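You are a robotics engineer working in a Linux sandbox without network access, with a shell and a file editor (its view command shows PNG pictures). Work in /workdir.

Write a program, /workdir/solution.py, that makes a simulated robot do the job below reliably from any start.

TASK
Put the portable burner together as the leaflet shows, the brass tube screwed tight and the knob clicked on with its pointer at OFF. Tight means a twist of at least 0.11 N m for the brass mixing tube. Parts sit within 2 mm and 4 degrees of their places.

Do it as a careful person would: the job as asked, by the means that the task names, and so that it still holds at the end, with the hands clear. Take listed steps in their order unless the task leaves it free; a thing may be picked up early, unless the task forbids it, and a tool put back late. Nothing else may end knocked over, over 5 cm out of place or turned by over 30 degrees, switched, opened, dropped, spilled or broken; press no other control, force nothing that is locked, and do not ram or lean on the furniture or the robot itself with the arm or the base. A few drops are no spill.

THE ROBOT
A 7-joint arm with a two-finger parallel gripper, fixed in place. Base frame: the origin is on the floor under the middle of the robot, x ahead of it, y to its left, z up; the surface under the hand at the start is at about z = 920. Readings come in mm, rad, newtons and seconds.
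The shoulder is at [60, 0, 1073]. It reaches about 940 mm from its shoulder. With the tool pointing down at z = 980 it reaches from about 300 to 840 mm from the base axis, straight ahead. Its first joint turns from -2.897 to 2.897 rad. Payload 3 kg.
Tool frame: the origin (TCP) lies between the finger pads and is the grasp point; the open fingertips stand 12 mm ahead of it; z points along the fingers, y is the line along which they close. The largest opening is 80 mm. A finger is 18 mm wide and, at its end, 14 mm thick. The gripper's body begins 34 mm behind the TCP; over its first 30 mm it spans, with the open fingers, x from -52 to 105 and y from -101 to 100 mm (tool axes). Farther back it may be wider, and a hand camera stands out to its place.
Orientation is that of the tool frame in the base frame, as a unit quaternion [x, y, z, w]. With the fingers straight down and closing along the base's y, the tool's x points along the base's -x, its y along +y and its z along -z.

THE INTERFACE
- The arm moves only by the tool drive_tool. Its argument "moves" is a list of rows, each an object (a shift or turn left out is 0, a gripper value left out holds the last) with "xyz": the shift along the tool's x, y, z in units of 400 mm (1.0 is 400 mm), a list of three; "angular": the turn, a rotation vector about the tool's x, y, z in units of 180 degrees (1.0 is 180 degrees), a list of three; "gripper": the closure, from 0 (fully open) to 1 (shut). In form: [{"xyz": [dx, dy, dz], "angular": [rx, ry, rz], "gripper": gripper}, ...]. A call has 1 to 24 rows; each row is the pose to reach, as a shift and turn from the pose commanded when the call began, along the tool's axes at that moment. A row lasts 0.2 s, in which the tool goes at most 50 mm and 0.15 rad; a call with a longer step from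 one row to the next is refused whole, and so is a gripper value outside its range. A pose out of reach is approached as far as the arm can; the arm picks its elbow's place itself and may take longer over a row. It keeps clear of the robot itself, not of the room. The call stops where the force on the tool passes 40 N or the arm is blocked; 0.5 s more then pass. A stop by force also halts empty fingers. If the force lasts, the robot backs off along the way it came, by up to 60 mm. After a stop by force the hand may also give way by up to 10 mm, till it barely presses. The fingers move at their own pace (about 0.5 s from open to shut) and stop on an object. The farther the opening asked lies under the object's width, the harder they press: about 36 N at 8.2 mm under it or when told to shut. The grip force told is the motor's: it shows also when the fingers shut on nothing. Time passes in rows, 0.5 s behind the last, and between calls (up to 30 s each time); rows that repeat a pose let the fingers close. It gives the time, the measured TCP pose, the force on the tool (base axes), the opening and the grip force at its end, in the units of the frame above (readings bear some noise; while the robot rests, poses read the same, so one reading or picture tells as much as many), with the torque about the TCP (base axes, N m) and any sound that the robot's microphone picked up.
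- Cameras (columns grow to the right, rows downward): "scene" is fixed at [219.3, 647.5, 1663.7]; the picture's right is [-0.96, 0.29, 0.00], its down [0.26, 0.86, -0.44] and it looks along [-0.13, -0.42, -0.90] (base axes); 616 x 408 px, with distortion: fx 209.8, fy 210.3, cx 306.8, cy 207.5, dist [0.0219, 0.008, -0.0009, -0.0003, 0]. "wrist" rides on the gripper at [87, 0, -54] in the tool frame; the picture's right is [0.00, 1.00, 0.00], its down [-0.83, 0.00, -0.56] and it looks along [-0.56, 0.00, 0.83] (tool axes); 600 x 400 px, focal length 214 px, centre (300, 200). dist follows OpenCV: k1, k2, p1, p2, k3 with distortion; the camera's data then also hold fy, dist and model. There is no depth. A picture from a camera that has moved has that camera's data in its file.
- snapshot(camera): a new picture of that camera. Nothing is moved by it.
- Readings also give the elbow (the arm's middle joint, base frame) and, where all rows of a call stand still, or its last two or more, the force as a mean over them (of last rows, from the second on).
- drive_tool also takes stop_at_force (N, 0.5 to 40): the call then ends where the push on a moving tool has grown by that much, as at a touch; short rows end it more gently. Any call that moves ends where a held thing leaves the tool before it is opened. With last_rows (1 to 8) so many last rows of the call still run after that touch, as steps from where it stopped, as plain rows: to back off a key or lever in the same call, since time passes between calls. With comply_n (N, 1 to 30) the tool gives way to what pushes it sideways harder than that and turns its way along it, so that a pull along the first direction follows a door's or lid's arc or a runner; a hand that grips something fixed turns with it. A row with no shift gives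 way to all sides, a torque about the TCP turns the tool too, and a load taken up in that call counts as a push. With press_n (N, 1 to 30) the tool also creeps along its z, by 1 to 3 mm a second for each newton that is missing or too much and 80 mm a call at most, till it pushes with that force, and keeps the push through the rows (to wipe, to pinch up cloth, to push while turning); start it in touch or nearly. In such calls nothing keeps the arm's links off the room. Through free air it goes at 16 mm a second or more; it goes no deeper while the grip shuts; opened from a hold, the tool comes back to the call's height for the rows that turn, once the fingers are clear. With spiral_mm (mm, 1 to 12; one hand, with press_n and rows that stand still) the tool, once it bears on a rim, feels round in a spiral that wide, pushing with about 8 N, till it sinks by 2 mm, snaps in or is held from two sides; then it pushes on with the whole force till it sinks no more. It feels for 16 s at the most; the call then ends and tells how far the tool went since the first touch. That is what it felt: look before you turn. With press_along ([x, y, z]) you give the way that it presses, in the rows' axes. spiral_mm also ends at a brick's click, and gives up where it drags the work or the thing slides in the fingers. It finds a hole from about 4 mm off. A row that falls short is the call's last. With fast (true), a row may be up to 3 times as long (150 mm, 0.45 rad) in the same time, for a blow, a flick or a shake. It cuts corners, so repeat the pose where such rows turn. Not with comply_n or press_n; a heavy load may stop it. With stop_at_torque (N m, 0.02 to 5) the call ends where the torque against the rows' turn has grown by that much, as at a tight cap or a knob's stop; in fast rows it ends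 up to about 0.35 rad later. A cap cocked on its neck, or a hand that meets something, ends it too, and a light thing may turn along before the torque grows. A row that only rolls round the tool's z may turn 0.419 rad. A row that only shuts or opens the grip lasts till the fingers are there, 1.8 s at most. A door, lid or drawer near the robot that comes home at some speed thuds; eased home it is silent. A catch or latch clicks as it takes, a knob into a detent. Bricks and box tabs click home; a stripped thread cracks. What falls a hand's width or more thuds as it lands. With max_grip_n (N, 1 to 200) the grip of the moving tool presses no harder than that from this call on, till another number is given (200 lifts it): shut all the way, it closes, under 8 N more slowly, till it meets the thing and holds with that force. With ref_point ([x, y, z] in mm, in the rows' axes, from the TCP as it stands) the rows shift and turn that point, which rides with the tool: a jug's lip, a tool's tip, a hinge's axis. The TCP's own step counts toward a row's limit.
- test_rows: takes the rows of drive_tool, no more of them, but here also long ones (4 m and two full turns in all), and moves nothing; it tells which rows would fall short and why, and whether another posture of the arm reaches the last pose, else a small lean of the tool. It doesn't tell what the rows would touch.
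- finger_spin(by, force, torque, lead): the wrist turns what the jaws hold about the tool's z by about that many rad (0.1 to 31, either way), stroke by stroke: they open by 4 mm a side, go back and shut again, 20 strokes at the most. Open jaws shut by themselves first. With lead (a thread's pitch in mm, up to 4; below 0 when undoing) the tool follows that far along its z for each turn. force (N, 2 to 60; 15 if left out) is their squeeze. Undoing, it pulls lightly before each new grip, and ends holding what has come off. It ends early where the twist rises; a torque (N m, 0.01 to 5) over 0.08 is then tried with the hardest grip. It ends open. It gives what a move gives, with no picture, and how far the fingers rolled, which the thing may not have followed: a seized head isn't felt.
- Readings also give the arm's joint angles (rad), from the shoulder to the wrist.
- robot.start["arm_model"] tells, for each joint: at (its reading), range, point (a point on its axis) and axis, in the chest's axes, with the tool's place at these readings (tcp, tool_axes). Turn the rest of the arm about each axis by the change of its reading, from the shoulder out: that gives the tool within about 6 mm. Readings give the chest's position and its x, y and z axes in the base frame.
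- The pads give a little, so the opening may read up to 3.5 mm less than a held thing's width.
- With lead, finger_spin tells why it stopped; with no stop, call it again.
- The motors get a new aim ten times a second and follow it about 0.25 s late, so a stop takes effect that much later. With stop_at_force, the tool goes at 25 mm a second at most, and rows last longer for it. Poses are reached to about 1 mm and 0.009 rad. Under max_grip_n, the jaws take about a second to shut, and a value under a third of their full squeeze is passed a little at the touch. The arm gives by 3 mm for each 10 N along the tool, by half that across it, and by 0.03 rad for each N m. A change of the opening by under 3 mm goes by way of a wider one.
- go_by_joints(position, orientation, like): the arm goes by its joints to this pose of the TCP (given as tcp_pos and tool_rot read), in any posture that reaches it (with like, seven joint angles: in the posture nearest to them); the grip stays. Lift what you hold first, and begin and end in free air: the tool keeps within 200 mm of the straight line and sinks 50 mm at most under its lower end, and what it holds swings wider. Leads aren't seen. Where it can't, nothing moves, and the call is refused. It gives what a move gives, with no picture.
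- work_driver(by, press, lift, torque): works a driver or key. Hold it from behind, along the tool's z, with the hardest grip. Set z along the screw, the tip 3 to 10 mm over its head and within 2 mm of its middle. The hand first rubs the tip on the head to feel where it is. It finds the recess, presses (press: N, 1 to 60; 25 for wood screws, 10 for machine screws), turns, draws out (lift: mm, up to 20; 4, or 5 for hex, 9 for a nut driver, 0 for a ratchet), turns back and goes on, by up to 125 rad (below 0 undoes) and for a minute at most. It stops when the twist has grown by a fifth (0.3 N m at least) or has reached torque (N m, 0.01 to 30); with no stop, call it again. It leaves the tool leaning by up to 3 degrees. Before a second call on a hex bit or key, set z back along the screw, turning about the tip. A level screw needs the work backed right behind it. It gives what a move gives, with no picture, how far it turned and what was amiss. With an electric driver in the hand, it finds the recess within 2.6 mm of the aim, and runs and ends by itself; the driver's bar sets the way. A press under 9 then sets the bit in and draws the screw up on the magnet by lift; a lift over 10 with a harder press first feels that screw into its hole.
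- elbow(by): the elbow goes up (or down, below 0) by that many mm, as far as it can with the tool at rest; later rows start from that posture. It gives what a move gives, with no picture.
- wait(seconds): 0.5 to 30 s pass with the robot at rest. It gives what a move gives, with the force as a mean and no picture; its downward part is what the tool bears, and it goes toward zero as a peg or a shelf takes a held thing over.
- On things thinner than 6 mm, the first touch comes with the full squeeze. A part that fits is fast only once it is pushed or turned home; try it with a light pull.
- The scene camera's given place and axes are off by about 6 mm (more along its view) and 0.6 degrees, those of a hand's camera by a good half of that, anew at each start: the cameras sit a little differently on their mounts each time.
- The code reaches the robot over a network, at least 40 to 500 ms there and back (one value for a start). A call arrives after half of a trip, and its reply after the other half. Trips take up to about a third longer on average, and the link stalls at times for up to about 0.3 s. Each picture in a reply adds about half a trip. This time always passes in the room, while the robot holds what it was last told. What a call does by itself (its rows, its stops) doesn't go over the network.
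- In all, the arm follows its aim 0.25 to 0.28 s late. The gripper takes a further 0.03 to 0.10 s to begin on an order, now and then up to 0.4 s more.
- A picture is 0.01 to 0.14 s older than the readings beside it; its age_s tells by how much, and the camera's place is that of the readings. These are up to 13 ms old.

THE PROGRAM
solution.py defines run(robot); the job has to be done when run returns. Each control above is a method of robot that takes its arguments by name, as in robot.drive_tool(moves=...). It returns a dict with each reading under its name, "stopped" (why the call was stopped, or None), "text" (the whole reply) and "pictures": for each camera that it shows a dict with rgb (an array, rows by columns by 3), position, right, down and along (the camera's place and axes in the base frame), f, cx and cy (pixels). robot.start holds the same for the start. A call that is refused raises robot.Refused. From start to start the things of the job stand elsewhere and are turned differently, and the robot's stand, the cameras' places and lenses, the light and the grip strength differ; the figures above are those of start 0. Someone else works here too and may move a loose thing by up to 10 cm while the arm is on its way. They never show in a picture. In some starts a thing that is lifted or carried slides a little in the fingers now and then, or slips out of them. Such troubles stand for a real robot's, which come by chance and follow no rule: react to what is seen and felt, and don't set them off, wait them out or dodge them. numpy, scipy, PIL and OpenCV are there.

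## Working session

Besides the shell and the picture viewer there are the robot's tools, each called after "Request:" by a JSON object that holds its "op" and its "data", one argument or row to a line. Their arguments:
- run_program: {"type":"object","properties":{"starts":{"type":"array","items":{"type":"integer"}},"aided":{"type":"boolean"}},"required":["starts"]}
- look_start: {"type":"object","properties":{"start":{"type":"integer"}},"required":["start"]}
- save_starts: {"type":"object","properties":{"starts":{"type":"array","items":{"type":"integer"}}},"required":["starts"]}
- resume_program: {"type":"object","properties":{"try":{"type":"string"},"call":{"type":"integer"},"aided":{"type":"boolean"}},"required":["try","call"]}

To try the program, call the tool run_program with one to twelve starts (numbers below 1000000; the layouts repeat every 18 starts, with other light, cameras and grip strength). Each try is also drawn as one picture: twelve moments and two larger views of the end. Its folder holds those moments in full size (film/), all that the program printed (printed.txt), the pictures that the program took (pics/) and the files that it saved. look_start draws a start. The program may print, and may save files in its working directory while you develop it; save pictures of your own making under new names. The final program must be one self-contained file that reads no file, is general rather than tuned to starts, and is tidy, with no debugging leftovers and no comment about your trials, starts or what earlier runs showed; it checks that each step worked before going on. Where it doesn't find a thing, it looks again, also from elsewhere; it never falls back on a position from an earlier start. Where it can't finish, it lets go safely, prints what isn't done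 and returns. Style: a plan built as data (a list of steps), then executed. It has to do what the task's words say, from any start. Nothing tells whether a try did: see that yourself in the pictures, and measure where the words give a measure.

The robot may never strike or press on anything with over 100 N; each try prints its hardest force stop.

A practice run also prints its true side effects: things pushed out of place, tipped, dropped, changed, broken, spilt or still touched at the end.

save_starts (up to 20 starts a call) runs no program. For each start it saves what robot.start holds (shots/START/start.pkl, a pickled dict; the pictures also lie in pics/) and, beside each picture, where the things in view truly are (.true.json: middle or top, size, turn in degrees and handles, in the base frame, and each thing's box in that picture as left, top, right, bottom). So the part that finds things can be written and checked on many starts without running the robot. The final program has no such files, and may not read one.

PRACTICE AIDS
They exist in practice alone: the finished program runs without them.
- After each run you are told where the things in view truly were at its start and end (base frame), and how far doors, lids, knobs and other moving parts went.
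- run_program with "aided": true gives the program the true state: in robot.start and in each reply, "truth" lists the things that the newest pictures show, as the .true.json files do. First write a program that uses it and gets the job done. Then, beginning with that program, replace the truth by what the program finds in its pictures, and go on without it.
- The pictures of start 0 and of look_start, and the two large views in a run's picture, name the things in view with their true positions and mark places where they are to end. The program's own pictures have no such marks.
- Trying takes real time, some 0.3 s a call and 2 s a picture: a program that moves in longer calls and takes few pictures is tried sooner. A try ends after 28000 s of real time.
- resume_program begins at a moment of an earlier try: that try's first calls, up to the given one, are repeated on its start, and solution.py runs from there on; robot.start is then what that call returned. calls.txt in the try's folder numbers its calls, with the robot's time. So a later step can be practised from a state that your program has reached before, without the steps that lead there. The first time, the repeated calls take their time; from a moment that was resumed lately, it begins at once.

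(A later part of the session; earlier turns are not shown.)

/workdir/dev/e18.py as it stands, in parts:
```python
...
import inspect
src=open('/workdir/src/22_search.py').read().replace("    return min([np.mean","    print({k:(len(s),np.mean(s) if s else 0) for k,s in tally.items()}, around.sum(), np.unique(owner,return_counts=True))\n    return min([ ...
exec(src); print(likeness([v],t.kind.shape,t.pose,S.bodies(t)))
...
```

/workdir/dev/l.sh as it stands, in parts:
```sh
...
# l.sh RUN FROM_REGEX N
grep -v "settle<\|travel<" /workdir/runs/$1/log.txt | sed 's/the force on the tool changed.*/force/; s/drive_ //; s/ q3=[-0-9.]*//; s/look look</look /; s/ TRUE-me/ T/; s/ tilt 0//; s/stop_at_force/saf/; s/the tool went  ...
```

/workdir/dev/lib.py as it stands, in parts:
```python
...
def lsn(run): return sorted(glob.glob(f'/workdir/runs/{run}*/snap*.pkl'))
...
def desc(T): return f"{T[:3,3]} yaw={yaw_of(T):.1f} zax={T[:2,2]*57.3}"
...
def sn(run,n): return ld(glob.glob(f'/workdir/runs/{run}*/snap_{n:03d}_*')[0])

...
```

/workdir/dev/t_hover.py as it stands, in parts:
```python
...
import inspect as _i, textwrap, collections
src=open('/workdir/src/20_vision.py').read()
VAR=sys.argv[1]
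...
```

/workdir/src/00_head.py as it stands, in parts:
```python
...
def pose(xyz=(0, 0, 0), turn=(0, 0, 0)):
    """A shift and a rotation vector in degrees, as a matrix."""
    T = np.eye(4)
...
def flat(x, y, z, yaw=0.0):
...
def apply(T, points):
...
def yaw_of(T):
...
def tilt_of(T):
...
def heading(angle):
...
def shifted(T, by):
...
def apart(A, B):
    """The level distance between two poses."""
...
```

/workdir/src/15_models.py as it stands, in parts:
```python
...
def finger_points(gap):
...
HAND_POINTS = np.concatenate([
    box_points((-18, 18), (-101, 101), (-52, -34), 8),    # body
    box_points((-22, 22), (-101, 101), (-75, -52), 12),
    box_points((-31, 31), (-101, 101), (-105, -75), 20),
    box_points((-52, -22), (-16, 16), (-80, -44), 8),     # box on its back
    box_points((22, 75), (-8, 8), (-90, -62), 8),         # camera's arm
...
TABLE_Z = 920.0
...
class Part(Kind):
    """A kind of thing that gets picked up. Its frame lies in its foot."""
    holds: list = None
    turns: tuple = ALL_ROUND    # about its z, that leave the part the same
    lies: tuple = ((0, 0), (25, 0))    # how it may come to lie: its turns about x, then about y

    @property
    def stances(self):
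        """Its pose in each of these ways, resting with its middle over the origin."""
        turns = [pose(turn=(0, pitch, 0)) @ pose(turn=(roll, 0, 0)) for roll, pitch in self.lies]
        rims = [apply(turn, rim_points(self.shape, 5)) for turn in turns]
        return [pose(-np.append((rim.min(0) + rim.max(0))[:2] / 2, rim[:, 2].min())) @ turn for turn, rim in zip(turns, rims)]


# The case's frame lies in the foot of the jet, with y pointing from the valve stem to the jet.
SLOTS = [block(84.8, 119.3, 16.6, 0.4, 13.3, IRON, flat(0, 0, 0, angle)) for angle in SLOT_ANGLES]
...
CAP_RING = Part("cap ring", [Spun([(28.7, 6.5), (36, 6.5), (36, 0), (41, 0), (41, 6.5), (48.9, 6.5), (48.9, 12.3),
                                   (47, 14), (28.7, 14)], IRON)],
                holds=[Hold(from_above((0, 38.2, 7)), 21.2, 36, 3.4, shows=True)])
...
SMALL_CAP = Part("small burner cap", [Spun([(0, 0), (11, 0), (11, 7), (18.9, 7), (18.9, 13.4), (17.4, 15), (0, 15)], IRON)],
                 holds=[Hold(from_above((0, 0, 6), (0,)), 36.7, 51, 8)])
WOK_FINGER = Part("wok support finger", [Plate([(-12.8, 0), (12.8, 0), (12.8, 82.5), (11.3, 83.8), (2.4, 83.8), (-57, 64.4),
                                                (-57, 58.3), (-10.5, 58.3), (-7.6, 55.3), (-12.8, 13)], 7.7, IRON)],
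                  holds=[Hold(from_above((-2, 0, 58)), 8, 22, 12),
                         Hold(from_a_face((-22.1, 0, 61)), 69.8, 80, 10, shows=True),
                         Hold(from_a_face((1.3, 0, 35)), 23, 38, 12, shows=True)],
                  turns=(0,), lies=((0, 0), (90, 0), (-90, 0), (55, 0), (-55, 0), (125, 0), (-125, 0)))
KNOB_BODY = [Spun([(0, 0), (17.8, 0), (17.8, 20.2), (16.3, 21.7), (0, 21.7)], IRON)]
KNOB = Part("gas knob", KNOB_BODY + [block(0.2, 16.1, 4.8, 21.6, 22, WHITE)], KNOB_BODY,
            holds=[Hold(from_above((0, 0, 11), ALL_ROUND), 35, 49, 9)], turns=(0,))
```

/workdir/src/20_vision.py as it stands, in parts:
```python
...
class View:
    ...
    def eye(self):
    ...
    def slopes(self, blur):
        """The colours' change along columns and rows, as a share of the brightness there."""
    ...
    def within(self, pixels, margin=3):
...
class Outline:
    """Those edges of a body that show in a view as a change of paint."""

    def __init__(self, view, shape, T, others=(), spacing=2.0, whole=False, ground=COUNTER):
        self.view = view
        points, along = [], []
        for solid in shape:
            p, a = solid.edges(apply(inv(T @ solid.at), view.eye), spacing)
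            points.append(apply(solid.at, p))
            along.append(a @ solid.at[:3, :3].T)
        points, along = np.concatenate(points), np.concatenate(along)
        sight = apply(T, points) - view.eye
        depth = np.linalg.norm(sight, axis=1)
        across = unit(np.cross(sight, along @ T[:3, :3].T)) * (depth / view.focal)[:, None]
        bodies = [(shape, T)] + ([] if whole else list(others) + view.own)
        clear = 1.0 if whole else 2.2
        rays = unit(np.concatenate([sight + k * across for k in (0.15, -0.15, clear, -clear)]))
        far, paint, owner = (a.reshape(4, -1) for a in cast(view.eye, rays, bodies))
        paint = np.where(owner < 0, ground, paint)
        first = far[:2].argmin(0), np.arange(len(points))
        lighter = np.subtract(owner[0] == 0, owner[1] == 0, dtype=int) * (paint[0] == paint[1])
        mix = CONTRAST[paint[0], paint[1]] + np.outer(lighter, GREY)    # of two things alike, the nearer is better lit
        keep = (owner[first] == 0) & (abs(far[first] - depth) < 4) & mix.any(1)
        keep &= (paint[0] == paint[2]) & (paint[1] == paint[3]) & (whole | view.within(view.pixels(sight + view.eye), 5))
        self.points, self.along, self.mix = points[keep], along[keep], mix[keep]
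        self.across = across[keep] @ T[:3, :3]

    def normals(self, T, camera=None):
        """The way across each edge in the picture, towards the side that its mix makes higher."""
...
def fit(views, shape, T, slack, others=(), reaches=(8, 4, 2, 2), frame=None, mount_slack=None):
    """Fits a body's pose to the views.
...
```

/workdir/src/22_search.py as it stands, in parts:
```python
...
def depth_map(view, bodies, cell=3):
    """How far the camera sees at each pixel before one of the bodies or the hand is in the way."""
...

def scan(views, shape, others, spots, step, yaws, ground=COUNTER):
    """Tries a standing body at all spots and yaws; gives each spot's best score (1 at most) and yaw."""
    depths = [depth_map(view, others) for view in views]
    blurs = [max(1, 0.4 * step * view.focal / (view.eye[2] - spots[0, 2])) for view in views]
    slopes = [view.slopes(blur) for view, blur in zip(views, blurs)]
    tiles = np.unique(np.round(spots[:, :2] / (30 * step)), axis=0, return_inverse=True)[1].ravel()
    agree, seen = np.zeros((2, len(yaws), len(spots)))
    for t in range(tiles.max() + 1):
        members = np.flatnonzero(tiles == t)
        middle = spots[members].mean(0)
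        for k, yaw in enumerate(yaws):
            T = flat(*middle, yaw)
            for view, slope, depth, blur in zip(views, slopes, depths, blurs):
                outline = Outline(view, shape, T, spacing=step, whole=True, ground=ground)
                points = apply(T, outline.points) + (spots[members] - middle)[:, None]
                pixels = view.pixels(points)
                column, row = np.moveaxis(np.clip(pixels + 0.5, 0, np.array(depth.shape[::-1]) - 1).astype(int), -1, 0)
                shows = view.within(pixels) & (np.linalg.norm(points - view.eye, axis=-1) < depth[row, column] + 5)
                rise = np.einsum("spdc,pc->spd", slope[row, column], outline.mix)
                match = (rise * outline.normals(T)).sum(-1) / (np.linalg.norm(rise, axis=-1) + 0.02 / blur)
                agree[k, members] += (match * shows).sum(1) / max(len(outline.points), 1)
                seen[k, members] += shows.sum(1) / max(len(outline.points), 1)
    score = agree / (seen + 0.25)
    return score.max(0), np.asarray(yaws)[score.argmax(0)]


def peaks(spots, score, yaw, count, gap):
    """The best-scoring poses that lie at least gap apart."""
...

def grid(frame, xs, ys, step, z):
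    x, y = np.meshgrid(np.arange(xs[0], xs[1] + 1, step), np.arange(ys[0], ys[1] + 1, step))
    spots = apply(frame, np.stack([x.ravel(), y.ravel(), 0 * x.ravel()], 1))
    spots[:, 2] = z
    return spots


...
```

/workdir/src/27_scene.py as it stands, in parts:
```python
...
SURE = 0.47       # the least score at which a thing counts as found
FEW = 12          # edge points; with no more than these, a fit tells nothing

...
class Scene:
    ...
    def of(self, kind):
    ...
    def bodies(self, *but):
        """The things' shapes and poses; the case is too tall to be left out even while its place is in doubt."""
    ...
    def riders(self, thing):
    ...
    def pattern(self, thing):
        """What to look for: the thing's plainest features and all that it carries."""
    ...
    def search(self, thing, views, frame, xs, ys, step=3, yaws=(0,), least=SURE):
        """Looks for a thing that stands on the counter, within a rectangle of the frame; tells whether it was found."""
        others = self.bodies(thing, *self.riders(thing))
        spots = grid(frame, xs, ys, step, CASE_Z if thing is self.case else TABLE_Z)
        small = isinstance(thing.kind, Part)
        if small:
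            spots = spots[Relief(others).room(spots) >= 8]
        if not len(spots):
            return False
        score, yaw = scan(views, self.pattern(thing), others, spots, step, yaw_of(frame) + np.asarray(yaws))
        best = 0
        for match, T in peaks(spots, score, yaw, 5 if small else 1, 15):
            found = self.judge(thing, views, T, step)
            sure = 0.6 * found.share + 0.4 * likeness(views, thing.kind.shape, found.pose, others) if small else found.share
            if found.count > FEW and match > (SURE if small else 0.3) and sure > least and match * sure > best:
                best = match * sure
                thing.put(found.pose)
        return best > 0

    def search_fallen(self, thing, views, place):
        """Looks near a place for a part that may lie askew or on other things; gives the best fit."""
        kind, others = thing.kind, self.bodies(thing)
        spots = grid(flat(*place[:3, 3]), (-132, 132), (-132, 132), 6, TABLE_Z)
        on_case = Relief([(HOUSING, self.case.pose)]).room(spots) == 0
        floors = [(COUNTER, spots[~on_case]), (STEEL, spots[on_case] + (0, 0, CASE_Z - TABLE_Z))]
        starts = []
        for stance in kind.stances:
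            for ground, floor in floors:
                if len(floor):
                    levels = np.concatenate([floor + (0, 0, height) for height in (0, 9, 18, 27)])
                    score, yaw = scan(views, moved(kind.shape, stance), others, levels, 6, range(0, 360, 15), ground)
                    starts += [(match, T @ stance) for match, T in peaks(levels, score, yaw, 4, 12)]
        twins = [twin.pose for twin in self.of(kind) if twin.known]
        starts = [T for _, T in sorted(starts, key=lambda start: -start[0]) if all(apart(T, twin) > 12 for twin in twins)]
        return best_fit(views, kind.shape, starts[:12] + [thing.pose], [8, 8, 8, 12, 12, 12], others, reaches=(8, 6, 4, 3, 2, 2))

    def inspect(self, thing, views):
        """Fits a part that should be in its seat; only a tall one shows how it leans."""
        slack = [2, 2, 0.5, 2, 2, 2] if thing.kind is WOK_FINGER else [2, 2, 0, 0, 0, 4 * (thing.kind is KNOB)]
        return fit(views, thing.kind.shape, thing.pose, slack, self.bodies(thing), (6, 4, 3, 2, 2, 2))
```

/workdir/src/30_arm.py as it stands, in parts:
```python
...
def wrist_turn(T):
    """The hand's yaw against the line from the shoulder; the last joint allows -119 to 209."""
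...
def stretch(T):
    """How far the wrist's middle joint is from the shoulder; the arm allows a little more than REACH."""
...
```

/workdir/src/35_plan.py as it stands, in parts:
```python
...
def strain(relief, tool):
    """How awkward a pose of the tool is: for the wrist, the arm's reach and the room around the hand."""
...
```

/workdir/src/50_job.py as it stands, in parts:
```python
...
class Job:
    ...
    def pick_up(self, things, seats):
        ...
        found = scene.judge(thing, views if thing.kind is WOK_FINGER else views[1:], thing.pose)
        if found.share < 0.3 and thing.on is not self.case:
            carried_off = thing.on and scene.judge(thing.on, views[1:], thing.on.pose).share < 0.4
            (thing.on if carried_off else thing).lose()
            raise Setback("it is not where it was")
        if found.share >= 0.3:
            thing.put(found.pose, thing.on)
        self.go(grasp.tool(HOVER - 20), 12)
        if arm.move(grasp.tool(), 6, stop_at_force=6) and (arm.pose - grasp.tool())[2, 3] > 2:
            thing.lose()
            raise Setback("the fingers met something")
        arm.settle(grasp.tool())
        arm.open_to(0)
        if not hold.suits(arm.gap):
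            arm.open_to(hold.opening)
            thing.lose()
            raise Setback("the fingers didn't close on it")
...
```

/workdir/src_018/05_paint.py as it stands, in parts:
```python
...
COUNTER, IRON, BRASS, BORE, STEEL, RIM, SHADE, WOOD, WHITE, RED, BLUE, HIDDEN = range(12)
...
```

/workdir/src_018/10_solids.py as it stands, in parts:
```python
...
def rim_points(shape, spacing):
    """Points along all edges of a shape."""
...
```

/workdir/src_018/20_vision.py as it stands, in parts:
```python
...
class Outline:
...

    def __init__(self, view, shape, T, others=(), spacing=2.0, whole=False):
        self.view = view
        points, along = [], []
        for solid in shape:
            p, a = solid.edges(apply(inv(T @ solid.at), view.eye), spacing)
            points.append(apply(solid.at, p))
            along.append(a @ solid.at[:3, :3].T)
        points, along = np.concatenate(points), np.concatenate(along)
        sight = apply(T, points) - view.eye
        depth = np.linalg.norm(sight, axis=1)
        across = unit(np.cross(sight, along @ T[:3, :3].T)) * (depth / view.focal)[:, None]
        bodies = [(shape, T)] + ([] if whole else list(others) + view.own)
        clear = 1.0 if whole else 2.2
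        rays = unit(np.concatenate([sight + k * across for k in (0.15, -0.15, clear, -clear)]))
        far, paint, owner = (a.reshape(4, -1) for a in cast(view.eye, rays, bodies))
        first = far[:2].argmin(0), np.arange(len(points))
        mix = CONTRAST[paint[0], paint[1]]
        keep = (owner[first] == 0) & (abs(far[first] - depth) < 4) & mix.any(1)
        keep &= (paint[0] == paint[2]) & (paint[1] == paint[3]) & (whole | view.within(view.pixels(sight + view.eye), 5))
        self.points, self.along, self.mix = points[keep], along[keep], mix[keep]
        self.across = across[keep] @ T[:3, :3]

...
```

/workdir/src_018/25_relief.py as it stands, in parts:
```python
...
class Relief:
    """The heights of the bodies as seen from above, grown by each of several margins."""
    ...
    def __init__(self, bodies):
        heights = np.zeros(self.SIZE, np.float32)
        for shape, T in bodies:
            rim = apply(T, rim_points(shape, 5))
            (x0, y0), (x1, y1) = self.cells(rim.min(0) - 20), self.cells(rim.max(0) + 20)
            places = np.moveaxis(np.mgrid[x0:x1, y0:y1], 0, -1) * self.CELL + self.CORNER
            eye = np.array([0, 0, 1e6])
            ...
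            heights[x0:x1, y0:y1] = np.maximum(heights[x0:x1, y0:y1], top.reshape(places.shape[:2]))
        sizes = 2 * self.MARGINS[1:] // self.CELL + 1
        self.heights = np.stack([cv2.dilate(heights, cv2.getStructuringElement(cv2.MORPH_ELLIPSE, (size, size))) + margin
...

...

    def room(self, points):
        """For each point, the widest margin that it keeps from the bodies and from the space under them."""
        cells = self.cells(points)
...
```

```bash
cd /workdir; cut -c1-220 /tmp/t_find.out; f(){ sed 's/drive_ //; s/ q3=[-0-9.]*//; s/TRUE-me/T/; s/; the commanded.*//; s/stop_at_force/saf/' | tr -s ' ' | cut -c1-175; }; echo; grep -B3 -A22 "SETBACK.*row 17" runs/020_start8/log.txt | f; echo; grep -A300 "SETBACK.*row 12" runs/020_start50/log.txt | grep -v "settle\|travel<\|judge \(case\|fin\|gas\)" | f | head -90
```

```text
wall                miss ['018_start36', '018_start39', '018_start40', '018_start41', '018_start43', '018_start44', '018_start45', '018_start48', '018_start49', '018_start50', '018_start51', '018_start53'] min sure 0.00 
leaflet             miss [] min sure 0.63 match 0.35; false sure 0.00 match 0.00 worst 018_start44:[0.63 0.35 v 0.00 0.00] 018_start41:[0.71 0.38 v 0.00 0.00]
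finger rest         miss ['018_start36', '018_start39', '018_start40', '018_start41', '018_start43', '018_start44', '018_start45', '018_start48', '018_start50', '018_start51', '018_start53'] min sure 0.00 match 0.00; fal
hob                 miss ['018_start36', '018_start39', '018_start40', '018_start41', '018_start43', '018_start44', '018_start45', '018_start48', '018_start49', '018_start50', '018_start51', '018_start53'] min sure 0.00 
drip ring           miss ['018_start36', '018_start39', '018_start40', '018_start41', '018_start43', '018_start44', '018_start45', '018_start48', '018_start49', '018_start50', '018_start51', '018_start53'] min sure 0.00 
large burner crown  miss ['018_start36', '018_start39', '018_start40', '018_start41', '018_start43', '018_start44', '018_start45', '018_start48', '018_start49', '018_start50', '018_start51', '018_start53'] min sure 0.00 
cap ring            miss ['018_start36', '018_start39', '018_start40', '018_start41', '018_start43', '018_start44', '018_start45', '018_start48', '018_start49', '018_start50', '018_start51', '018_start53'] min sure 0.00 
small burner crown  miss ['018_start36', '018_start39', '018_start40', '018_start41', '018_start44', '018_start45', '018_start48', '018_start49', '018_start50', '018_start51', '018_start53'] min sure 0.00 match 0.00; fal
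brass mixing tube   miss ['018_start36', '018_start39', '018_start40', '018_start43', '018_start45', '018_start49', '018_start53'] min sure 0.00 match 0.00; false sure 0.73 match 0.61 worst 018_start40:[0.00 0.00 v 0.73 
gas knob            miss ['018_start36', '018_start39', '018_start40', '018_start41', '018_start43', '018_start45', '018_start48', '018_start49', '018_start50', '018_start51', '018_start53'] min sure 0.00 match 0.00; fal
small burner cap    miss ['018_start36', '018_start39', '018_start40', '018_start43', '018_start44', '018_start45', '018_start48', '018_start49', '018_start50', '018_start53'] min sure 0.00 match 0.00; false sure 0.99 ma

121 435.1 draw_up<pick_up n6 {'saf': 12} p=[503.3 572. 960.2] F=[-0.1 -0.4 -3.4] gap=21.2 
122 438.5 travel<bring_over n5 p=[ 503.4 569.8 1041.4] F=[ 0. -0.1 -2. ] gap=21.2 
123 443.1 travel<bring_over n17 p=[ 617.3 28.3 1053.4] F=[-0.2 0.2 0.1] gap=0.0 stopped in row 17: the held thing left the tool
SETBACK ('stopped in row 17: the held thing left the tool',)
===== cap ring
124 446.8 travel<look_at n7 p=[ 539.5 116.3 1149.7] F=[ 0.8 0.4 -0.5] gap=0.0 
125 look look_at<find
 MOVED cap ring [465.0, 570.0, 927.0] -> [591.0, 59.0, 1013.0] yaw 92.0 38.0 tilt 0
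 search cap ring False
126 454.1 travel<look_at n7 p=[ 521.9 272.6 1152. ] F=[0.5 0.1 0.5] gap=0.0 
127 look look_at<find
 search cap ring False
128 461.9 travel<look_at n8 p=[ 485.1 445.3 1149. ] F=[-0.1 0.2 -0.3] gap=0.0 
129 look look_at<find
 search cap ring False
130 470.9 travel<look_at n11 p=[ 539.4 118.5 1148.1] F=[ 0.2 0.6 -0.4] gap=0.0 
131 look look_at<find
 search cap ring False
132 480.4 travel<look_at n7 p=[ 524.4 273.3 1148.6] F=[ 0.1 -0.2 0.4] gap=0.0 
133 look look_at<find
 search cap ring False
134 491.3 travel<look_at n8 p=[ 485.6 440.7 1152. ] F=[-0.9 -0.5 -0.2] gap=0.0 
135 look look_at<find
 search cap ring False
136 506.3 travel<look_at n24 p=[ 541.4 116.3 1146.6] F=[0.1 0.9 0.5] gap=0.0 
137 look look_at<find

SETBACK ('stopped in row 12: the held thing left the tool',)
===== wok support finger
243 look look_at<find
245 look look_at<find
247 look look_at<find
249 look look_at<find
251 look look_at<find
253 look look_at<find
255 look look_at<find
257 look look_at<find
259 look look_at<find
 FALLEN wok support finger [464.7 239.5 923.6] r[-55.7 -84.7 86. ] share 0.96/392 ev 358 T [-30.7 -36.5 -3.6] yaw -1 tilt 90 cpu 382
 FALLEN wok support finger [465.1 239.4 923.9] r[-57. -83.8 86.9] share 0.96/398 ev 366 T [-31.1 -36.4 -3.9] yaw -0 tilt 90 cpu 534
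 FALLEN wok support finger [506. 228.7 984.5] r[-106. 98.3 -22.5] share 0.72/142 ev 62 T [-72. -25.7 -64.5] yaw -166 tilt 90 cpu 695
261 look approach<pick_up
 judge wok support finger [464.9 239.4] moved 0.2 share 0.82/140 T [-30.9 -36.4 -3.9] yaw -0 tilt 90
 grasp cost 11.9 lean 2 wrist -9 width 23
262 736.2 pick_up<turn_round n7 p=[432.9 228.1 974.2] F=[-0.1 -0.3 1. ] gap=38.0 
263 look pick_up<turn_round
 judge wok support finger [464.8 239.7] moved 0.4 share 0.90/260 T [-30.8 -36.7 -4. ] yaw 0 tilt 90
264 738.7 pick_up<turn_round n5 p=[432. 228.9 954.9] F=[0.2 0.4 0.5] gap=38.0 
265 741.0 pick_up<turn_round n7 {'saf': 6} p=[431.8 229.5 934.4] F=[-0.3 0.4 0.1] gap=38.0 
267 743.4 open_to<pick_up n1 p=[432.4 228.2 935.5] F=[-0.5 1.1 0.4] gap=23.9 
268 745.5 draw_up<pick_up n6 {'saf': 12} p=[432.1 228.1 956.1] F=[-0.6 -0.2 -0.6] gap=23.9 
272 look bring_over<put_aside
 hold [-35. -0.2 10.7] lean [57.3 -0.9] fit 0.99/92/1 T [ 23.3 -41.5 -6.2] yaw -0 tilt 91
273 756.2 put_aside<turn_round n6 {'saf': 4} p=[362.9 435.4 951.4] F=[ 0.5 -0.5 -1.4] gap=23.9 
274 759.5 put_aside<turn_round n16 {'saf': 3} p=[363.9 435.9 935.6] F=[-0.1 -0.6 -1.5] gap=23.7 stopped in row 12: the force on the tool changed by as much as was asked
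275 look check_hold<put_aside
 hold [-35. -0.2 10.7] lean [57.3 -0.9] fit 0.96/91/1 T [ 21.7 -41.5 -4.4] yaw 0 tilt 90
276 761.6 open_to<let_go n1 p=[363.9 436. 935.9] F=[-0.4 -1.1 0.9] gap=35.2 
277 763.8 withdraw<put_aside n7 p=[362.9 435.7 970.4] F=[-0.6 0.4 0.2] gap=35.2 
280 look approach<pick_up
 judge wok support finger [364.6 470. ] moved 1.0 share 0.99/134 T [ 22.4 -41. -3.9] yaw -1 tilt 90
 grasp cost 8.0 lean 0 wrist 39 width 69.8
281 774.8 pick_up<turn_round n7 p=[384.1 409.9 972. ] F=[-0.4 0.1 -0.1] gap=79.7 
282 look pick_up<turn_round
 judge wok support finger [364.8 470. ] moved 1.1 share 0.91/271 T [ 22.2 -41. -4.1] yaw -1 tilt 90
283 777.4 pick_up<turn_round n5 p=[388.7 410.6 956. ] F=[ 0. -0.9 0.3] gap=79.7 
284 779.6 pick_up<turn_round n7 {'saf': 6} p=[388.1 410.1 936.3] F=[-0.3 0. -0.4] gap=79.7 
287 783.8 open_to<pick_up n1 p=[388.1 409.8 935.3] F=[0.3 0. 0.5] gap=70.4 
288 785.9 draw_up<pick_up n6 {'saf': 12} p=[388.3 409.9 955.7] F=[ 0.2 -0.4 -2. ] gap=70.4 
292 look bring_over<put_aside
 hold [-61.5 23.3 9.9] lean [57.3 -0.9] fit 0.98/113/1 T [ 23.3 -41.4 -6.2] yaw -0 tilt 91
293 794.4 put_aside<turn_round n6 {'saf': 4} p=[387.1 410.1 951.6] F=[ 1. -0.4 -1.6] gap=70.4 
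294 797.7 put_aside<turn_round n16 {'saf': 3} p=[387.3 409.8 935.6] F=[ 0.1 -0.3 -0.6] gap=70.4 stopped in row 12: the force on the tool changed by as much as was asked
295 look check_hold<put_aside
 hold [-61.5 23.3 9.9] lean [57.3 -0.9] fit 0.87/113/1 T [ 22.2 -42.4 -5.4] yaw -1 tilt 90
296 799.5 open_to<let_go n1 p=[386.3 410.1 935.3] F=[-0.5 0.3 -0.2] gap=80.0 
297 801.7 withdraw<put_aside n7 p=[386.3 410.6 969.1] F=[-0.5 0.5 0.2] gap=80.0 
SETBACK ('there is no room for the hand',)
===== wok support finger
300 look approach<pick_up
 judge wok support finger [365.8 470.9] moved 1.8 share 0.97/133 T [ 22.2 -41.9 -3.9] yaw -1 tilt 90
 grasp cost 8.0 lean 0 wrist 39 width 69.8
301 813.8 pick_up<turn_round n7 p=[386.2 409.8 971.8] F=[ 0.2 0.2 -0.1] gap=80.0 
302 look pick_up<turn_round
 judge wok support finger [366. 470.9] moved 2.0 share 0.87/268 T [ 22. -41.9 -3.9] yaw -1 tilt 90
303 816.4 pick_up<turn_round n5 p=[387.1 410.1 956.3] F=[-0.5 0. -0.5] gap=80.0 
304 818.6 pick_up<turn_round n7 {'saf': 6} p=[388. 409.1 937.5] F=[-0.9 0.1 0.3] gap=80.0 
307 822.8 open_to<pick_up n1 p=[387.1 409.8 936.6] F=[ 0.4 -0.1 1.2] gap=70.5 
308 824.9 draw_up<pick_up n6 {'saf': 12} p=[386.3 410.5 956.1] F=[ 0.6 0.9 -0.8] gap=70.5 
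312 look bring_over<put_aside
 hold [-61.2 22.1 11.2] lean [57.3 0. ] fit 1.00/114/1 T [ 21.4 -41.4 -5.2] yaw 0 tilt 91
313 833.3 put_aside<turn_round n6 {'saf': 4} p=[386.3 409.7 951.6] F=[-0.2 0.2 -1.5] gap=70.5 
314 836.4 put_aside<turn_round n16 {'saf': 3} p=[387.3 409.6 936.7] F=[0.2 0.6 0.4] gap=70.5 stopped in row 11: the force on the tool changed by as much as was asked
315 look check_hold<put_aside
 hold [-61.2 22.1 11.2] lean [57.3 0. ] fit 0.84/115/1 T [ 22.3 -41.6 -5.2] yaw -0 tilt 91
316 838.2 open_to<let_go n1 p=[387.3 409.6 936.7] F=[-1. 0.4 -0.2] gap=80.2 
317 840.4 withdraw<put_aside n7 p=[387.8 408.7 970.5] F=[ 0.2 -1.1 -0.5] gap=80.2 
320 look approach<pick_up
 judge wok support finger [365.5 471.2] moved 1.6 share 0.98/134 T [ 22.5 -42.2 -3.9] yaw -0 tilt 90
 grasp cost 8.0 lean 0 wrist 39 width 69.8
321 851.4 pick_up<turn_round n7 p=[384.9 409.4 973.5] F=[ 0.4 -0.2 0. ] gap=80.2 
322 look pick_up<turn_round
 judge wok support finger [365.6 471.2] moved 1.7 share 0.89/271 T [ 22.4 -42.2 -4. ] yaw 0 tilt 90
323 853.9 pick_up<turn_round n5 p=[386.9 410.2 954.9] F=[ 0.5 0.7 -0.3] gap=80.2 
324 856.2 pick_up<turn_round n7 {'saf': 6} p=[388.1 409.9 934.5] F=[ 0.3 0. -0.1] gap=80.2 
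327 859.8 open_to<pick_up n1 p=[387.4 410.2 934.5] F=[-0.5 0.1 -0.1] gap=70.6 
328 861.9 draw_up<pick_up n6 {'saf': 12} p=[387.8 410.4 954.8] F=[ 0.3 -0.6 -2.1] gap=70.6 
332 look bring_over<put_aside
 hold [-61.6 22.6 11.4] lean [57.3 -0.3] fit 1.00/113/1 T [ 22.5 -42. -4.6] yaw -0 tilt 89
333 870.6 put_aside<turn_round n6 {'saf': 4} p=[385.9 408.5 951. ] F=[ 0.3 -0.3 -1.7] gap=70.5 
334 873.7 put_aside<turn_round n16 {'saf': 3} p=[385.4 408.5 934.7] F=[-0.4 -0.5 -0.3] gap=70.5 stopped in row 12: the force on the tool changed by as much as was asked
335 look check_hold<put_aside
 hold [-61.6 22.6 11.4] lean [57.3 -0.3] fit 0.85/112/1 T [ 21.3 -42.3 -4.5] yaw -1 tilt 90
336 875.5 open_to<let_go n1 p=[385.4 408.5 934.8] F=[ 0.3 -0.2 0.6] gap=79.9 
337 877.8 withdraw<put_aside n7 p=[385.9 407.8 968.3] F=[ 0.9 -0.5 -0.8] gap=79.9 
SETBACK ('there is no room for the hand',)
===== wok support finger
```

```bash
cd /workdir && cat > dev/e21.py <<'E'
exec(open('/workdir/dev/lib.py').read())
d=sn('020_start50',280); S=d['scene']; t=[t for t in S.of(WOK_FINGER) if t.on is None][0]; print(desc(t.pose))
rel=Relief(S.bodies(t)); unb=Relief(S.bodies(t,*S.riders(S.case)))
def why(T,g,f):
    tool=T@g; P=apply(tool,f); body=apply(tool,HAND_POINTS)
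    return f"lean {180-tilt_of(tool):3.0f} wr {wrist_turn(tool):4.0f} str {stretch(shifted(tool,(0,0,24))):.0f} fz {P[:,2].min()-920:5.1f} froom {unb.room(P).min()} bz {body[:,2].min()-920:5.1f} broom {rel.room(body).min()} s={strain(rel,tool):.0f}"
for h in WOK_FINGER.holds[1:]:
    for g in h.grips:
        if tilt_of(t.pose@g)>120 and tilt_of(g)>120:
            print(h.width,why(t.pose,g,finger_points(h.opening)),'||',why(flat(386,429,920,90),g,finger_points(h.width+h.release)))
E
python3 dev/e21.py; grep -A8 "FALLEN" runs/020_start8/log.txt | cut -c1-200 | head
```

```text
[363.95 470.76 923.85] yaw=180.0 zax=[ -0.  -57.3]
69.8 lean  40 wr   39 str 346 fz   2.2 froom 20 bz -17.9 broom 20 s=inf || lean  50 wr  -50 str 585 fz  47.8 froom 20 bz  50.9 broom 20 s=16
69.8 lean  40 wr  219 str 346 fz   2.3 froom 20 bz  17.5 broom 20 s=inf || lean  50 wr  130 str 585 fz  47.8 froom 20 bz   9.8 broom 20 s=18
69.8 lean  45 wr   39 str 338 fz   2.2 froom 20 bz -26.7 broom 20 s=inf || lean  45 wr  -50 str 575 fz  48.2 froom 20 bz  57.4 broom 20 s=13
69.8 lean  45 wr  219 str 338 fz   2.2 froom 20 bz  11.4 broom 20 s=inf || lean  45 wr  130 str 575 fz  48.2 froom 20 bz  19.2 broom 20 s=13
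69.8 lean  50 wr   39 str 332 fz   2.2 froom 20 bz -35.8 broom 20 s=inf || lean  40 wr  -50 str 564 fz  48.9 froom 20 bz  64.2 broom 20 s=11
69.8 lean  50 wr  219 str 332 fz   2.2 froom 20 bz   5.3 broom 20 s=inf || lean  40 wr  130 str 564 fz  48.9 froom 20 bz  28.7 broom 20 s=11
23 lean  40 wr   35 str 348 fz   2.3 froom 20 bz -17.9 broom 20 s=inf || lean  50 wr  -52 str 595 fz  21.8 froom 20 bz  24.9 broom 20 s=16
23 lean  40 wr  215 str 348 fz   2.3 froom 20 bz  17.5 broom 20 s=inf || lean  50 wr  128 str 595 fz  21.8 froom 20 bz -16.2 broom 20 s=inf
23 lean  45 wr   35 str 340 fz   2.2 froom 20 bz -26.7 broom 20 s=inf || lean  45 wr  -52 str 584 fz  22.2 froom 20 bz  31.4 broom 20 s=13
23 lean  45 wr  215 str 340 fz   2.2 froom 20 bz  11.4 broom 20 s=inf || lean  45 wr  128 str 584 fz  22.2 froom 20 bz  -6.8 broom 20 s=inf
23 lean  50 wr   35 str 333 fz   2.2 froom 20 bz -35.8 broom 20 s=inf || lean  40 wr  -52 str 573 fz  22.9 froom 20 bz  38.2 broom 20 s=11
23 lean  50 wr  215 str 333 fz   2.2 froom 20 bz   5.3 broom 20 s=inf || lean  40 wr  128 str 573 fz  22.9 froom 20 bz   2.7 broom 20 s=27
    FALLEN cap ring [649.5 274.  918.7] r[38.4 44.7 71.3] share 0.53/238 ev 14 TRUE-me [ -58.5 -215.    87.3] yaw -44 tilt 0 cpu 304
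    FALLEN cap ring [646.7 300.4 921.2] r[38.8 47.3 71.6] share 0.66/236 ev 74 TRUE-me [ -55.7 -241.4   84.8] yaw -46 tilt 0 cpu 384
    FALLEN cap ring [ 593.9   57.2 1034.7] r[  -6.3    4.6 -138.4] share 0.32/22 ev -8 TRUE-me [ -2.9   1.8 -28.7] yaw 176 tilt 0 cpu 458
SETBACK ('there is no room for the hand',)
===== cap ring
SETBACK ('there is no room for the hand',)
===== cap ring
SETBACK ('there is no room for the hand',)
===== cap ring
SETBACK ('there is no room for the hand',)
```

```bash
cd /workdir && cat > dev/drops.py <<'E'
import glob,re,sys
for f in sorted(glob.glob(f'/workdir/runs/{sys.argv[1]}*/log.txt')):
    L=open(f).read().split('\n'); part=None; lifts=0
    for i,l in enumerate(L):
        if l.startswith('====='): part=l[6:]
        if 'draw_up<pick_up' in l: lifts+=1
        if l.startswith('SETBACK') and ('left the tool' in l or 'slipped' in l):
            p=[re.search(r'p=\[(.*?)\]',x).group(1).split() for x in L[max(i-8,0):i] if ' p=[' in x][-1]
            rest=L[i+1:]; end=next((k for k,x in enumerate(rest) if 'draw_up' in x or 'STUCK' in x),len(rest)); rest=rest[:end+1]
            mv=[x for x in rest if 'MOVED '+part in x]; fl=[x for x in rest if 'FALLEN' in x]; sb=sum('SETBACK' in x for x in rest)
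            print(f[14:-8],f'lift{lifts}',part[-12:],[round(float(a)) for a in p],re.sub(r'.*-> ','',mv[0]).replace('.0','') if mv else '-',f'fallen{len(fl)} setbacks{sb}','STUCK' if 'STUCK' in rest[-1] else '')
E
python3 dev/drops.py 0; grep -B12 "SETBACK.*slipped" runs/020_start59/log.txt | cut -c1-200; grep -B12 "SETBACK.*doesn't go" runs/020_start50/log.txt | cut -c1-200
```

```text
017_start8 lift0  mixing tube [512, -168, 965] - fallen0 setbacks3 
017_start8 lift0 drip ring [421, 294, 1064] [492, 274, 928] yaw -90 -92 tilt 0 fallen0 setbacks2 
017_start8 lift0 cap ring [504, 570, 1040] - fallen0 setbacks0 
018_start41 lift0 burner crown [588, 54, 1064] [593, 188, 932] yaw -76 -93 tilt 0 fallen0 setbacks1 
018_start50 lift0 cap ring [396, 586, 1040] [448, 439, 927] yaw 5 -8 tilt 0 fallen0 setbacks2 
018_start50 lift0 cap ring [422, 273, 1046] [448, 439, 927] yaw 5 -8 tilt 0 fallen0 setbacks1 
018_start51 lift0 cap ring [356, 437, 1053] [267, 549, 927] yaw -94 -122 tilt 0 fallen0 setbacks5 
018_start51 lift0 burner crown [450, 425, 1092] [560, 460, 934] yaw -23 -7 tilt 0 fallen0 setbacks4 
019_start51 lift11 gas knob [443, 284, 1117] [546, 234, 931] yaw 42 -8 tilt 0 fallen0 setbacks0 
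019_start63 lift11 l burner cap [768, -289, 1064] - fallen0 setbacks0 
019_start8 lift5 burner crown [695, -122, 1090] [714, -254, 934] yaw 99 -146 tilt 0 fallen0 setbacks0 
020_start41 lift4 cap ring [581, 543, 1039] [592, 535, 927] yaw 145 154 tilt 0 fallen0 setbacks0 
020_start50 lift11 pport finger [529, 100, 1091] - fallen3 setbacks0 
020_start50 lift18 pport finger [386, 410, 967] - fallen1 setbacks0 
020_start59 lift4 cap ring [580, 542, 959] - fallen0 setbacks0 
020_start62 lift6 l burner cap [472, -336, 1042] - fallen0 setbacks0 
020_start64 lift3 burner crown [321, 450, 1067] [211, 554, 932] yaw 157 143 tilt 0 fallen0 setbacks0 
020_start8 lift2 drip ring [422, 297, 1065] [403, 303, 928] yaw -90 -91 tilt 0 fallen0 setbacks0 
020_start8 lift5 cap ring [617, 28, 1053] [591, 59, 1013] yaw 92 38 tilt 0 fallen3 setbacks7 STUCK
 91  328.2 drive_ travel<approach n16  p=[ 581.6  540.8 1116.1] F=[-0.5  0.2 -0.5] gap=35.5 q3=0.4 
 92 look approach<pick_up
    judge cap ring [619.  545.3] moved 0.1 share 0.85/210 TRUE-me [-0.  -0.3  0. ] yaw -125 tilt 0
    grasp cost 9.0 lean 0 wrist 49 width 21.2
 93  330.7 drive_ pick_up<fit_part n7  p=[581.3 543.8 976.2] F=[-0.5 -0.6 -0.2] gap=35.5 q3=0.4 
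 94 look pick_up<fit_part
    judge cap ring [619.1 545.6] moved 0.4 share 0.87/205 TRUE-me [-0.1 -0.6  0. ] yaw -125 tilt 0
 95  332.8 drive_ pick_up<fit_part n5  p=[580.4 540.6 957.9] F=[ 0.2  0.3 -0.2] gap=35.5 q3=0.4 
 96  334.9 drive_ pick_up<fit_part n7 {'stop_at_force': 6} p=[579.6 541.4 938.2] F=[-0.9  0.5  0.2] gap=35.5 q3=0.4 
 97  335.9 drive_ settle<pick_up n2  p=[580.4 542.3 938.5] F=[-0.2 -0.5 -0.1] gap=35.5 q3=0.4 
 98  337.0 drive_ open_to<pick_up n1  p=[580.5 542.3 938.5] F=[ 0.9  0.  -0.3] gap=21.1 q3=0.4 
 99  339.4 drive_ draw_up<pick_up n6 {'stop_at_force': 12} p=[579.8 541.7 958.7] F=[-0.5 -1.5 -0.4] gap=0.1 q3=0.4 stopped in row 6: the held thing left the tool; the commanded pose is now the measure
SETBACK ('it has slipped from the fingers',)
218  614.7 drive_ travel<bring_over n5  p=[ 541.6   71.1 1082.3] F=[ 0.1 -0.6 -1.6] gap=7.5 q3=0.1 
219 look bring_over<set_down
    hold [-2.3  0.  70.2] lean [-0.1  0. ] TRUE-me [ -2.   -0.5 -22.5] yaw -0 tilt 3
    judge case [470.  -0.] moved 0.2 share 0.82/38 TRUE-me [-0.  0.  0.] yaw -0 tilt 0
220  616.9 drive_ set_down<fit_part n6 {'stop_at_force': 4} p=[ 541.9   71.2 1080.4] F=[-0.1 -0.8  0. ] gap=7.5 q3=0.1 stopped in row 3: the force on the tool changed by as much as was asked; the comm
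221  618.9 drive_ draw_up<set_down n6 {'stop_at_force': 12} p=[ 541.1   70.5 1098.9] F=[-0.9  0.5 -2.4] gap=7.5 q3=0.1 
222  620.9 drive_ travel<bring_over n3  p=[ 540.8   69.5 1081. ] F=[ 0.7  0.3 -1. ] gap=7.5 q3=0.1 
223 look bring_over<set_down
    hold [-2.3  0.  70.2] lean [-0.1  0. ] TRUE-me [ -2.   -0.1 -23. ] yaw -0 tilt 3
    judge case [470.   -0.1] moved 0.1 share 0.95/37 TRUE-me [-0.   0.1  0. ] yaw -0 tilt 0
224  623.6 drive_ set_down<fit_part n6 {'stop_at_force': 4} p=[ 540.8   70.1 1068.9] F=[ 0.8 -0.3  0.1] gap=7.5 q3=0.1 stopped in row 5: the force on the tool changed by as much as was asked; the comm
225  625.7 drive_ draw_up<set_down n6 {'stop_at_force': 12} p=[ 540.3   70.3 1088.5] F=[ 0.4 -0.4 -0.3] gap=7.5 q3=0.1 
SETBACK ("it doesn't go into its place",)
```

```bash
cd /workdir && cp -r src src_020 && python3 - <<'E'
def sub(f,a,b):
    s=open(f).read(); assert s.count(a)==1,(f,a,s.count(a)); open(f,'w').write(s.replace(a,b))
def between(f,a,b,new):
    s=open(f).read(); i=s.index(a); j=s.index(b,i) if b else len(s); open(f,'w').write(s[:i]+new+s[j:])
V='src/20_vision.py'
sub(V,', whole=False, ground=COUNTER):',', whole=False):')
sub(V,'        paint = np.where(owner < 0, ground, paint)\n','')
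between('src/22_search.py','def scan(','def grid(','''class Scanner:
    """Scores places for a body by how well its outline would lie along steps in colour."""

    def __init__(self, views, others, step, any_ground=False):
        self.views, self.step, self.any_ground = views, step, any_ground
        self.depths = [depth_map(view, others) for view in views]
        self.blurs = [max(1, 0.4 * step * view.focal / (view.eye[2] - TABLE_Z)) for view in views]
        self.slopes = [view.slopes(blur) for view, blur in zip(views, self.blurs)]
        self.tried = []

    def scan(self, shape, turn, spots):
        """Tries the body, turned so, at all the spots."""
        tiles = np.unique(np.round(spots[:, :2] / (30 * self.step)), axis=0, return_inverse=True)[1].ravel()
        agree, seen = np.zeros((2, len(spots)))
        for tile in set(tiles):
            members = np.flatnonzero(tiles == tile)
            middle = spots[members].mean(0)
            T = shifted(turn, middle)
            for view, slope, depth, blur in zip(self.views, self.slopes, self.depths, self.blurs):
                outline = Outline(view, shape, T, spacing=self.step, whole=True)
                points = apply(T, outline.points) + (spots[members] - middle)[:, None]
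                pixels = view.pixels(points)
                column, row = np.moveaxis(np.clip(pixels + 0.5, 0, np.array(depth.shape[::-1]) - 1).astype(int), -1, 0)
                shows = view.within(pixels) & (np.linalg.norm(points - view.eye, axis=-1) < depth[row, column] + 5)
                rise = np.einsum("spdc,pc->spd", slope[row, column], outline.mix)
                match = (rise * outline.normals(T)).sum(-1) / (np.linalg.norm(rise, axis=-1) + 0.02 / blur)
                agree[members] += (match ** (1 + self.any_ground) * shows).sum(1) / max(len(outline.points), 1)
                seen[members] += shows.sum(1) / max(len(outline.points), 1)
        score = agree / (seen + 0.25)
        self.tried += [(score[k], shifted(turn, spots[k])) for k in np.argsort(-score)[:60]]

    def best(self, count, gap):
        """The best scores, 1 at most, and their poses, which lie at least gap apart."""
        found = []
        for score, T in sorted(self.tried, key=lambda tried: -tried[0]):
            if len(found) < count and all(apart(T, other) >= gap for _, other in found):
                found.append((score, T))
        return found


''')
R='src/25_relief.py'
sub(R,'''        sizes = 2 *''','''        self.floor = np.maximum(cv2.erode(heights, np.ones((3, 3))), TABLE_Z)
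        sizes = 2 *''')
sub(R,'''    def room(self, points):''','''    def fall(self, points):
        """How far each set of points would fall till one of them comes to rest on something."""
        cells = self.cells(points)
        return (points[..., 2] - self.floor[cells[..., 0], cells[..., 1]]).min(-1)

    def room(self, points):''')
S='src/27_scene.py'
sub(S,'''        if not len(spots):
            return False
        score, yaw = scan(views, self.pattern(thing), others, spots, step, yaw_of(frame) + np.asarray(yaws))
        best = 0
        for match, T in peaks(spots, score, yaw, 5 if small else 1, 15):
''','''        scanner, best = Scanner(views, others, step), 0
        for yaw in yaws:
            scanner.scan(self.pattern(thing), flat(0, 0, 0, yaw_of(frame) + yaw), spots)
        for match, T in scanner.best(5 if small else 1, 15):
''')
between(S,'    def search_fallen(','    def inspect(','''    def search_fallen(self, thing, views, place, tilts):
        """Looks near a place for a part that lies any way up, tilted so, on whatever is there; gives the fits that hold."""
        kind, others = thing.kind, self.bodies(thing)
        relief, scanner, rim = Relief(others), Scanner(views, others, 5, any_ground=True), rim_points(kind.shape, 8)
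        spots = grid(flat(*place[:3, 3]), (-135, 135), (-135, 135), 5, TABLE_Z)
        centre = pose(-(rim.min(0) + rim.max(0)) / 2)
        for lying in kind.ways_to_lie(15):
            level = -relief.fall(apply(lying @ centre, rim) + spots[:, None])
            for tilt in tilts:
                turn = tilt @ lying @ centre
                height = -relief.fall(apply(turn, rim) + spots[:, None])
                scanner.scan(kind.shape, turn, (spots + np.outer(height, (0, 0, 1)))[height < level + 3])
        fits = [fit(views, kind.shape, T, [6, 6, 4, 10, 10, 10], others, (8, 6, 4, 3, 2, 2)) for _, T in scanner.best(20, 6)]
        twins = [twin.pose for twin in self.of(kind) if twin.known]
        return [found for found in fits if abs(relief.fall(apply(found.pose, rim))) < 5
                and all(apart(found.pose, twin) > 12 for twin in twins)]

''')
sub(S,'''FEW = 12 ''','''ASKEW = [pose(turn=tilt * heading(way)) for tilt, step in ((16, 60), (32, 36), (50, 30)) for way in range(0, 360, step)]
FEW = 12 ''')
M='src/15_models.py'
between(M,"    lies: tuple =","# The case's frame",'''    rolls: tuple = (0,)         # about its x, in which it can lie on a flat surface

    def ways_to_lie(self, step):
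        """Its turns on a flat surface, with yaws that far apart."""
        return [flat(0, 0, 0, yaw) @ pose(turn=(roll, 0, 0)) for roll in self.rolls
                for yaw in range(0, 360, 360 if len(self.turns) > 1 and roll == 0 else step)]


''')
sub(M,"lies=((0, 0), (90, 0), (-90, 0), (55, 0), (-55, 0), (125, 0), (-125, 0)))","rolls=(0, 90, -90))")
E
cat > dev/t_fallen.py <<'E'
exec(open('/workdir/dev/lib.py').read())
def case(spec):
    run,ns,kind,pick=spec; D=[sn(run,n) for n in ns]; S=D[-1]['scene']; V=[d['view'] for d in D]
    ts=[t for t in S.of(kind) if t.place is None] or [t for t in S.of(kind) if t.on is S.case][pick:] or S.of(kind)
    t=ts[0]; t.leads=[1]; t.on=None
    place=V[0].tool@pose((0,0,0)); out=[]
    tr=[(u['centre'],u['tilt']) for u in D[0]['truth'] if u['name']==kind.name]
    for tilts in ([np.eye(4)],ASKEW):
        t0=time.process_time(); F=sorted(S.search_fallen(t,V,place,tilts),key=lambda f:-f.evidence); s=[]; seen=[]
        for f in F:
            P=apply(f.pose,rim_points(kind.shape,5)); c=(P.min(0)+P.max(0))/2
            if any(np.linalg.norm(c-o)<3 for o in seen): continue
            seen.append(c); e=min([np.linalg.norm(c-x) for x,_ in tr],default=999)
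            s.append(f"e{e:.0f} t{tilt_of(f.pose):.0f} {f.share:.2f}/{f.evidence:.0f}")
        out.append(f"[{time.process_time()-t0:.0f}s] "+', '.join(s[:3]))
    return f"{run[4:]} {ns[0]} {kind.name[-11:]}: "+' || '.join(out)
def lastlooks(run): return [int(f.split('snap_')[1][:3]) for f in lsn(run) if 'look_at' in f]
SPECS=[('020_start8',(125,131,137),CAP_RING,0),('020_start8',(127,133,139),CAP_RING,0),('020_start50',(243,249,255),WOK_FINGER,0),('020_start50',(245,251,257),WOK_FINGER,0),('020_start50',(247,253,259),WOK_FINGER,0),
 ('019_start66',(102,104,106),CAP_RING,0),('019_start66',(102,104,106),SMALL_CAP,0),('019_start66',(102,104,106),KNOB,0)]
for r in ('020_start60','020_start61','020_start64'):
    SPECS+=[(r,lastlooks(r)[-2:],k,0) for k in (SMALL_CAP,KNOB)]
SPECS+=[('020_start61',lastlooks('020_start61')[-2:],WOK_FINGER,1)]
if __name__=='__main__':
  from multiprocessing import Pool
  with Pool(2) as p:
    for r in p.imap(case,[SPECS[int(a)] for a in sys.argv[1:]] or SPECS): print(r,flush=True)
E
export OMP_NUM_THREADS=1 OPENBLAS_NUM_THREADS=1; time timeout 570 python3 dev/t_fallen.py 0 1 5 6 7 8 2 3
```

```text
multiprocessing.pool.RemoteTraceback: 
"""
Traceback (most recent call last):
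  File "/workdir/dev/t_fallen.py", line 5, in case
    t=ts[0]; t.leads=[1]; t.on=None
      ~~^^^
IndexError: list index out of range
"""

The above exception was the direct cause of the following exception:

Traceback (most recent call last):
  File "/workdir/dev/t_fallen.py", line 26, in <module>
    for r in p.imap(case,[SPECS[int(a)] for a in sys.argv[1:]] or SPECS): print(r,flush=True)
             ~~~~~~^^^^^^^^^^^^^^^^^^^^^^^^^^^^^^^^^^^^^^^^^^^^^^^^^^^^^
IndexError: list index out of range

real	0m1.122s
user	0m0.822s
sys	0m0.180s
```

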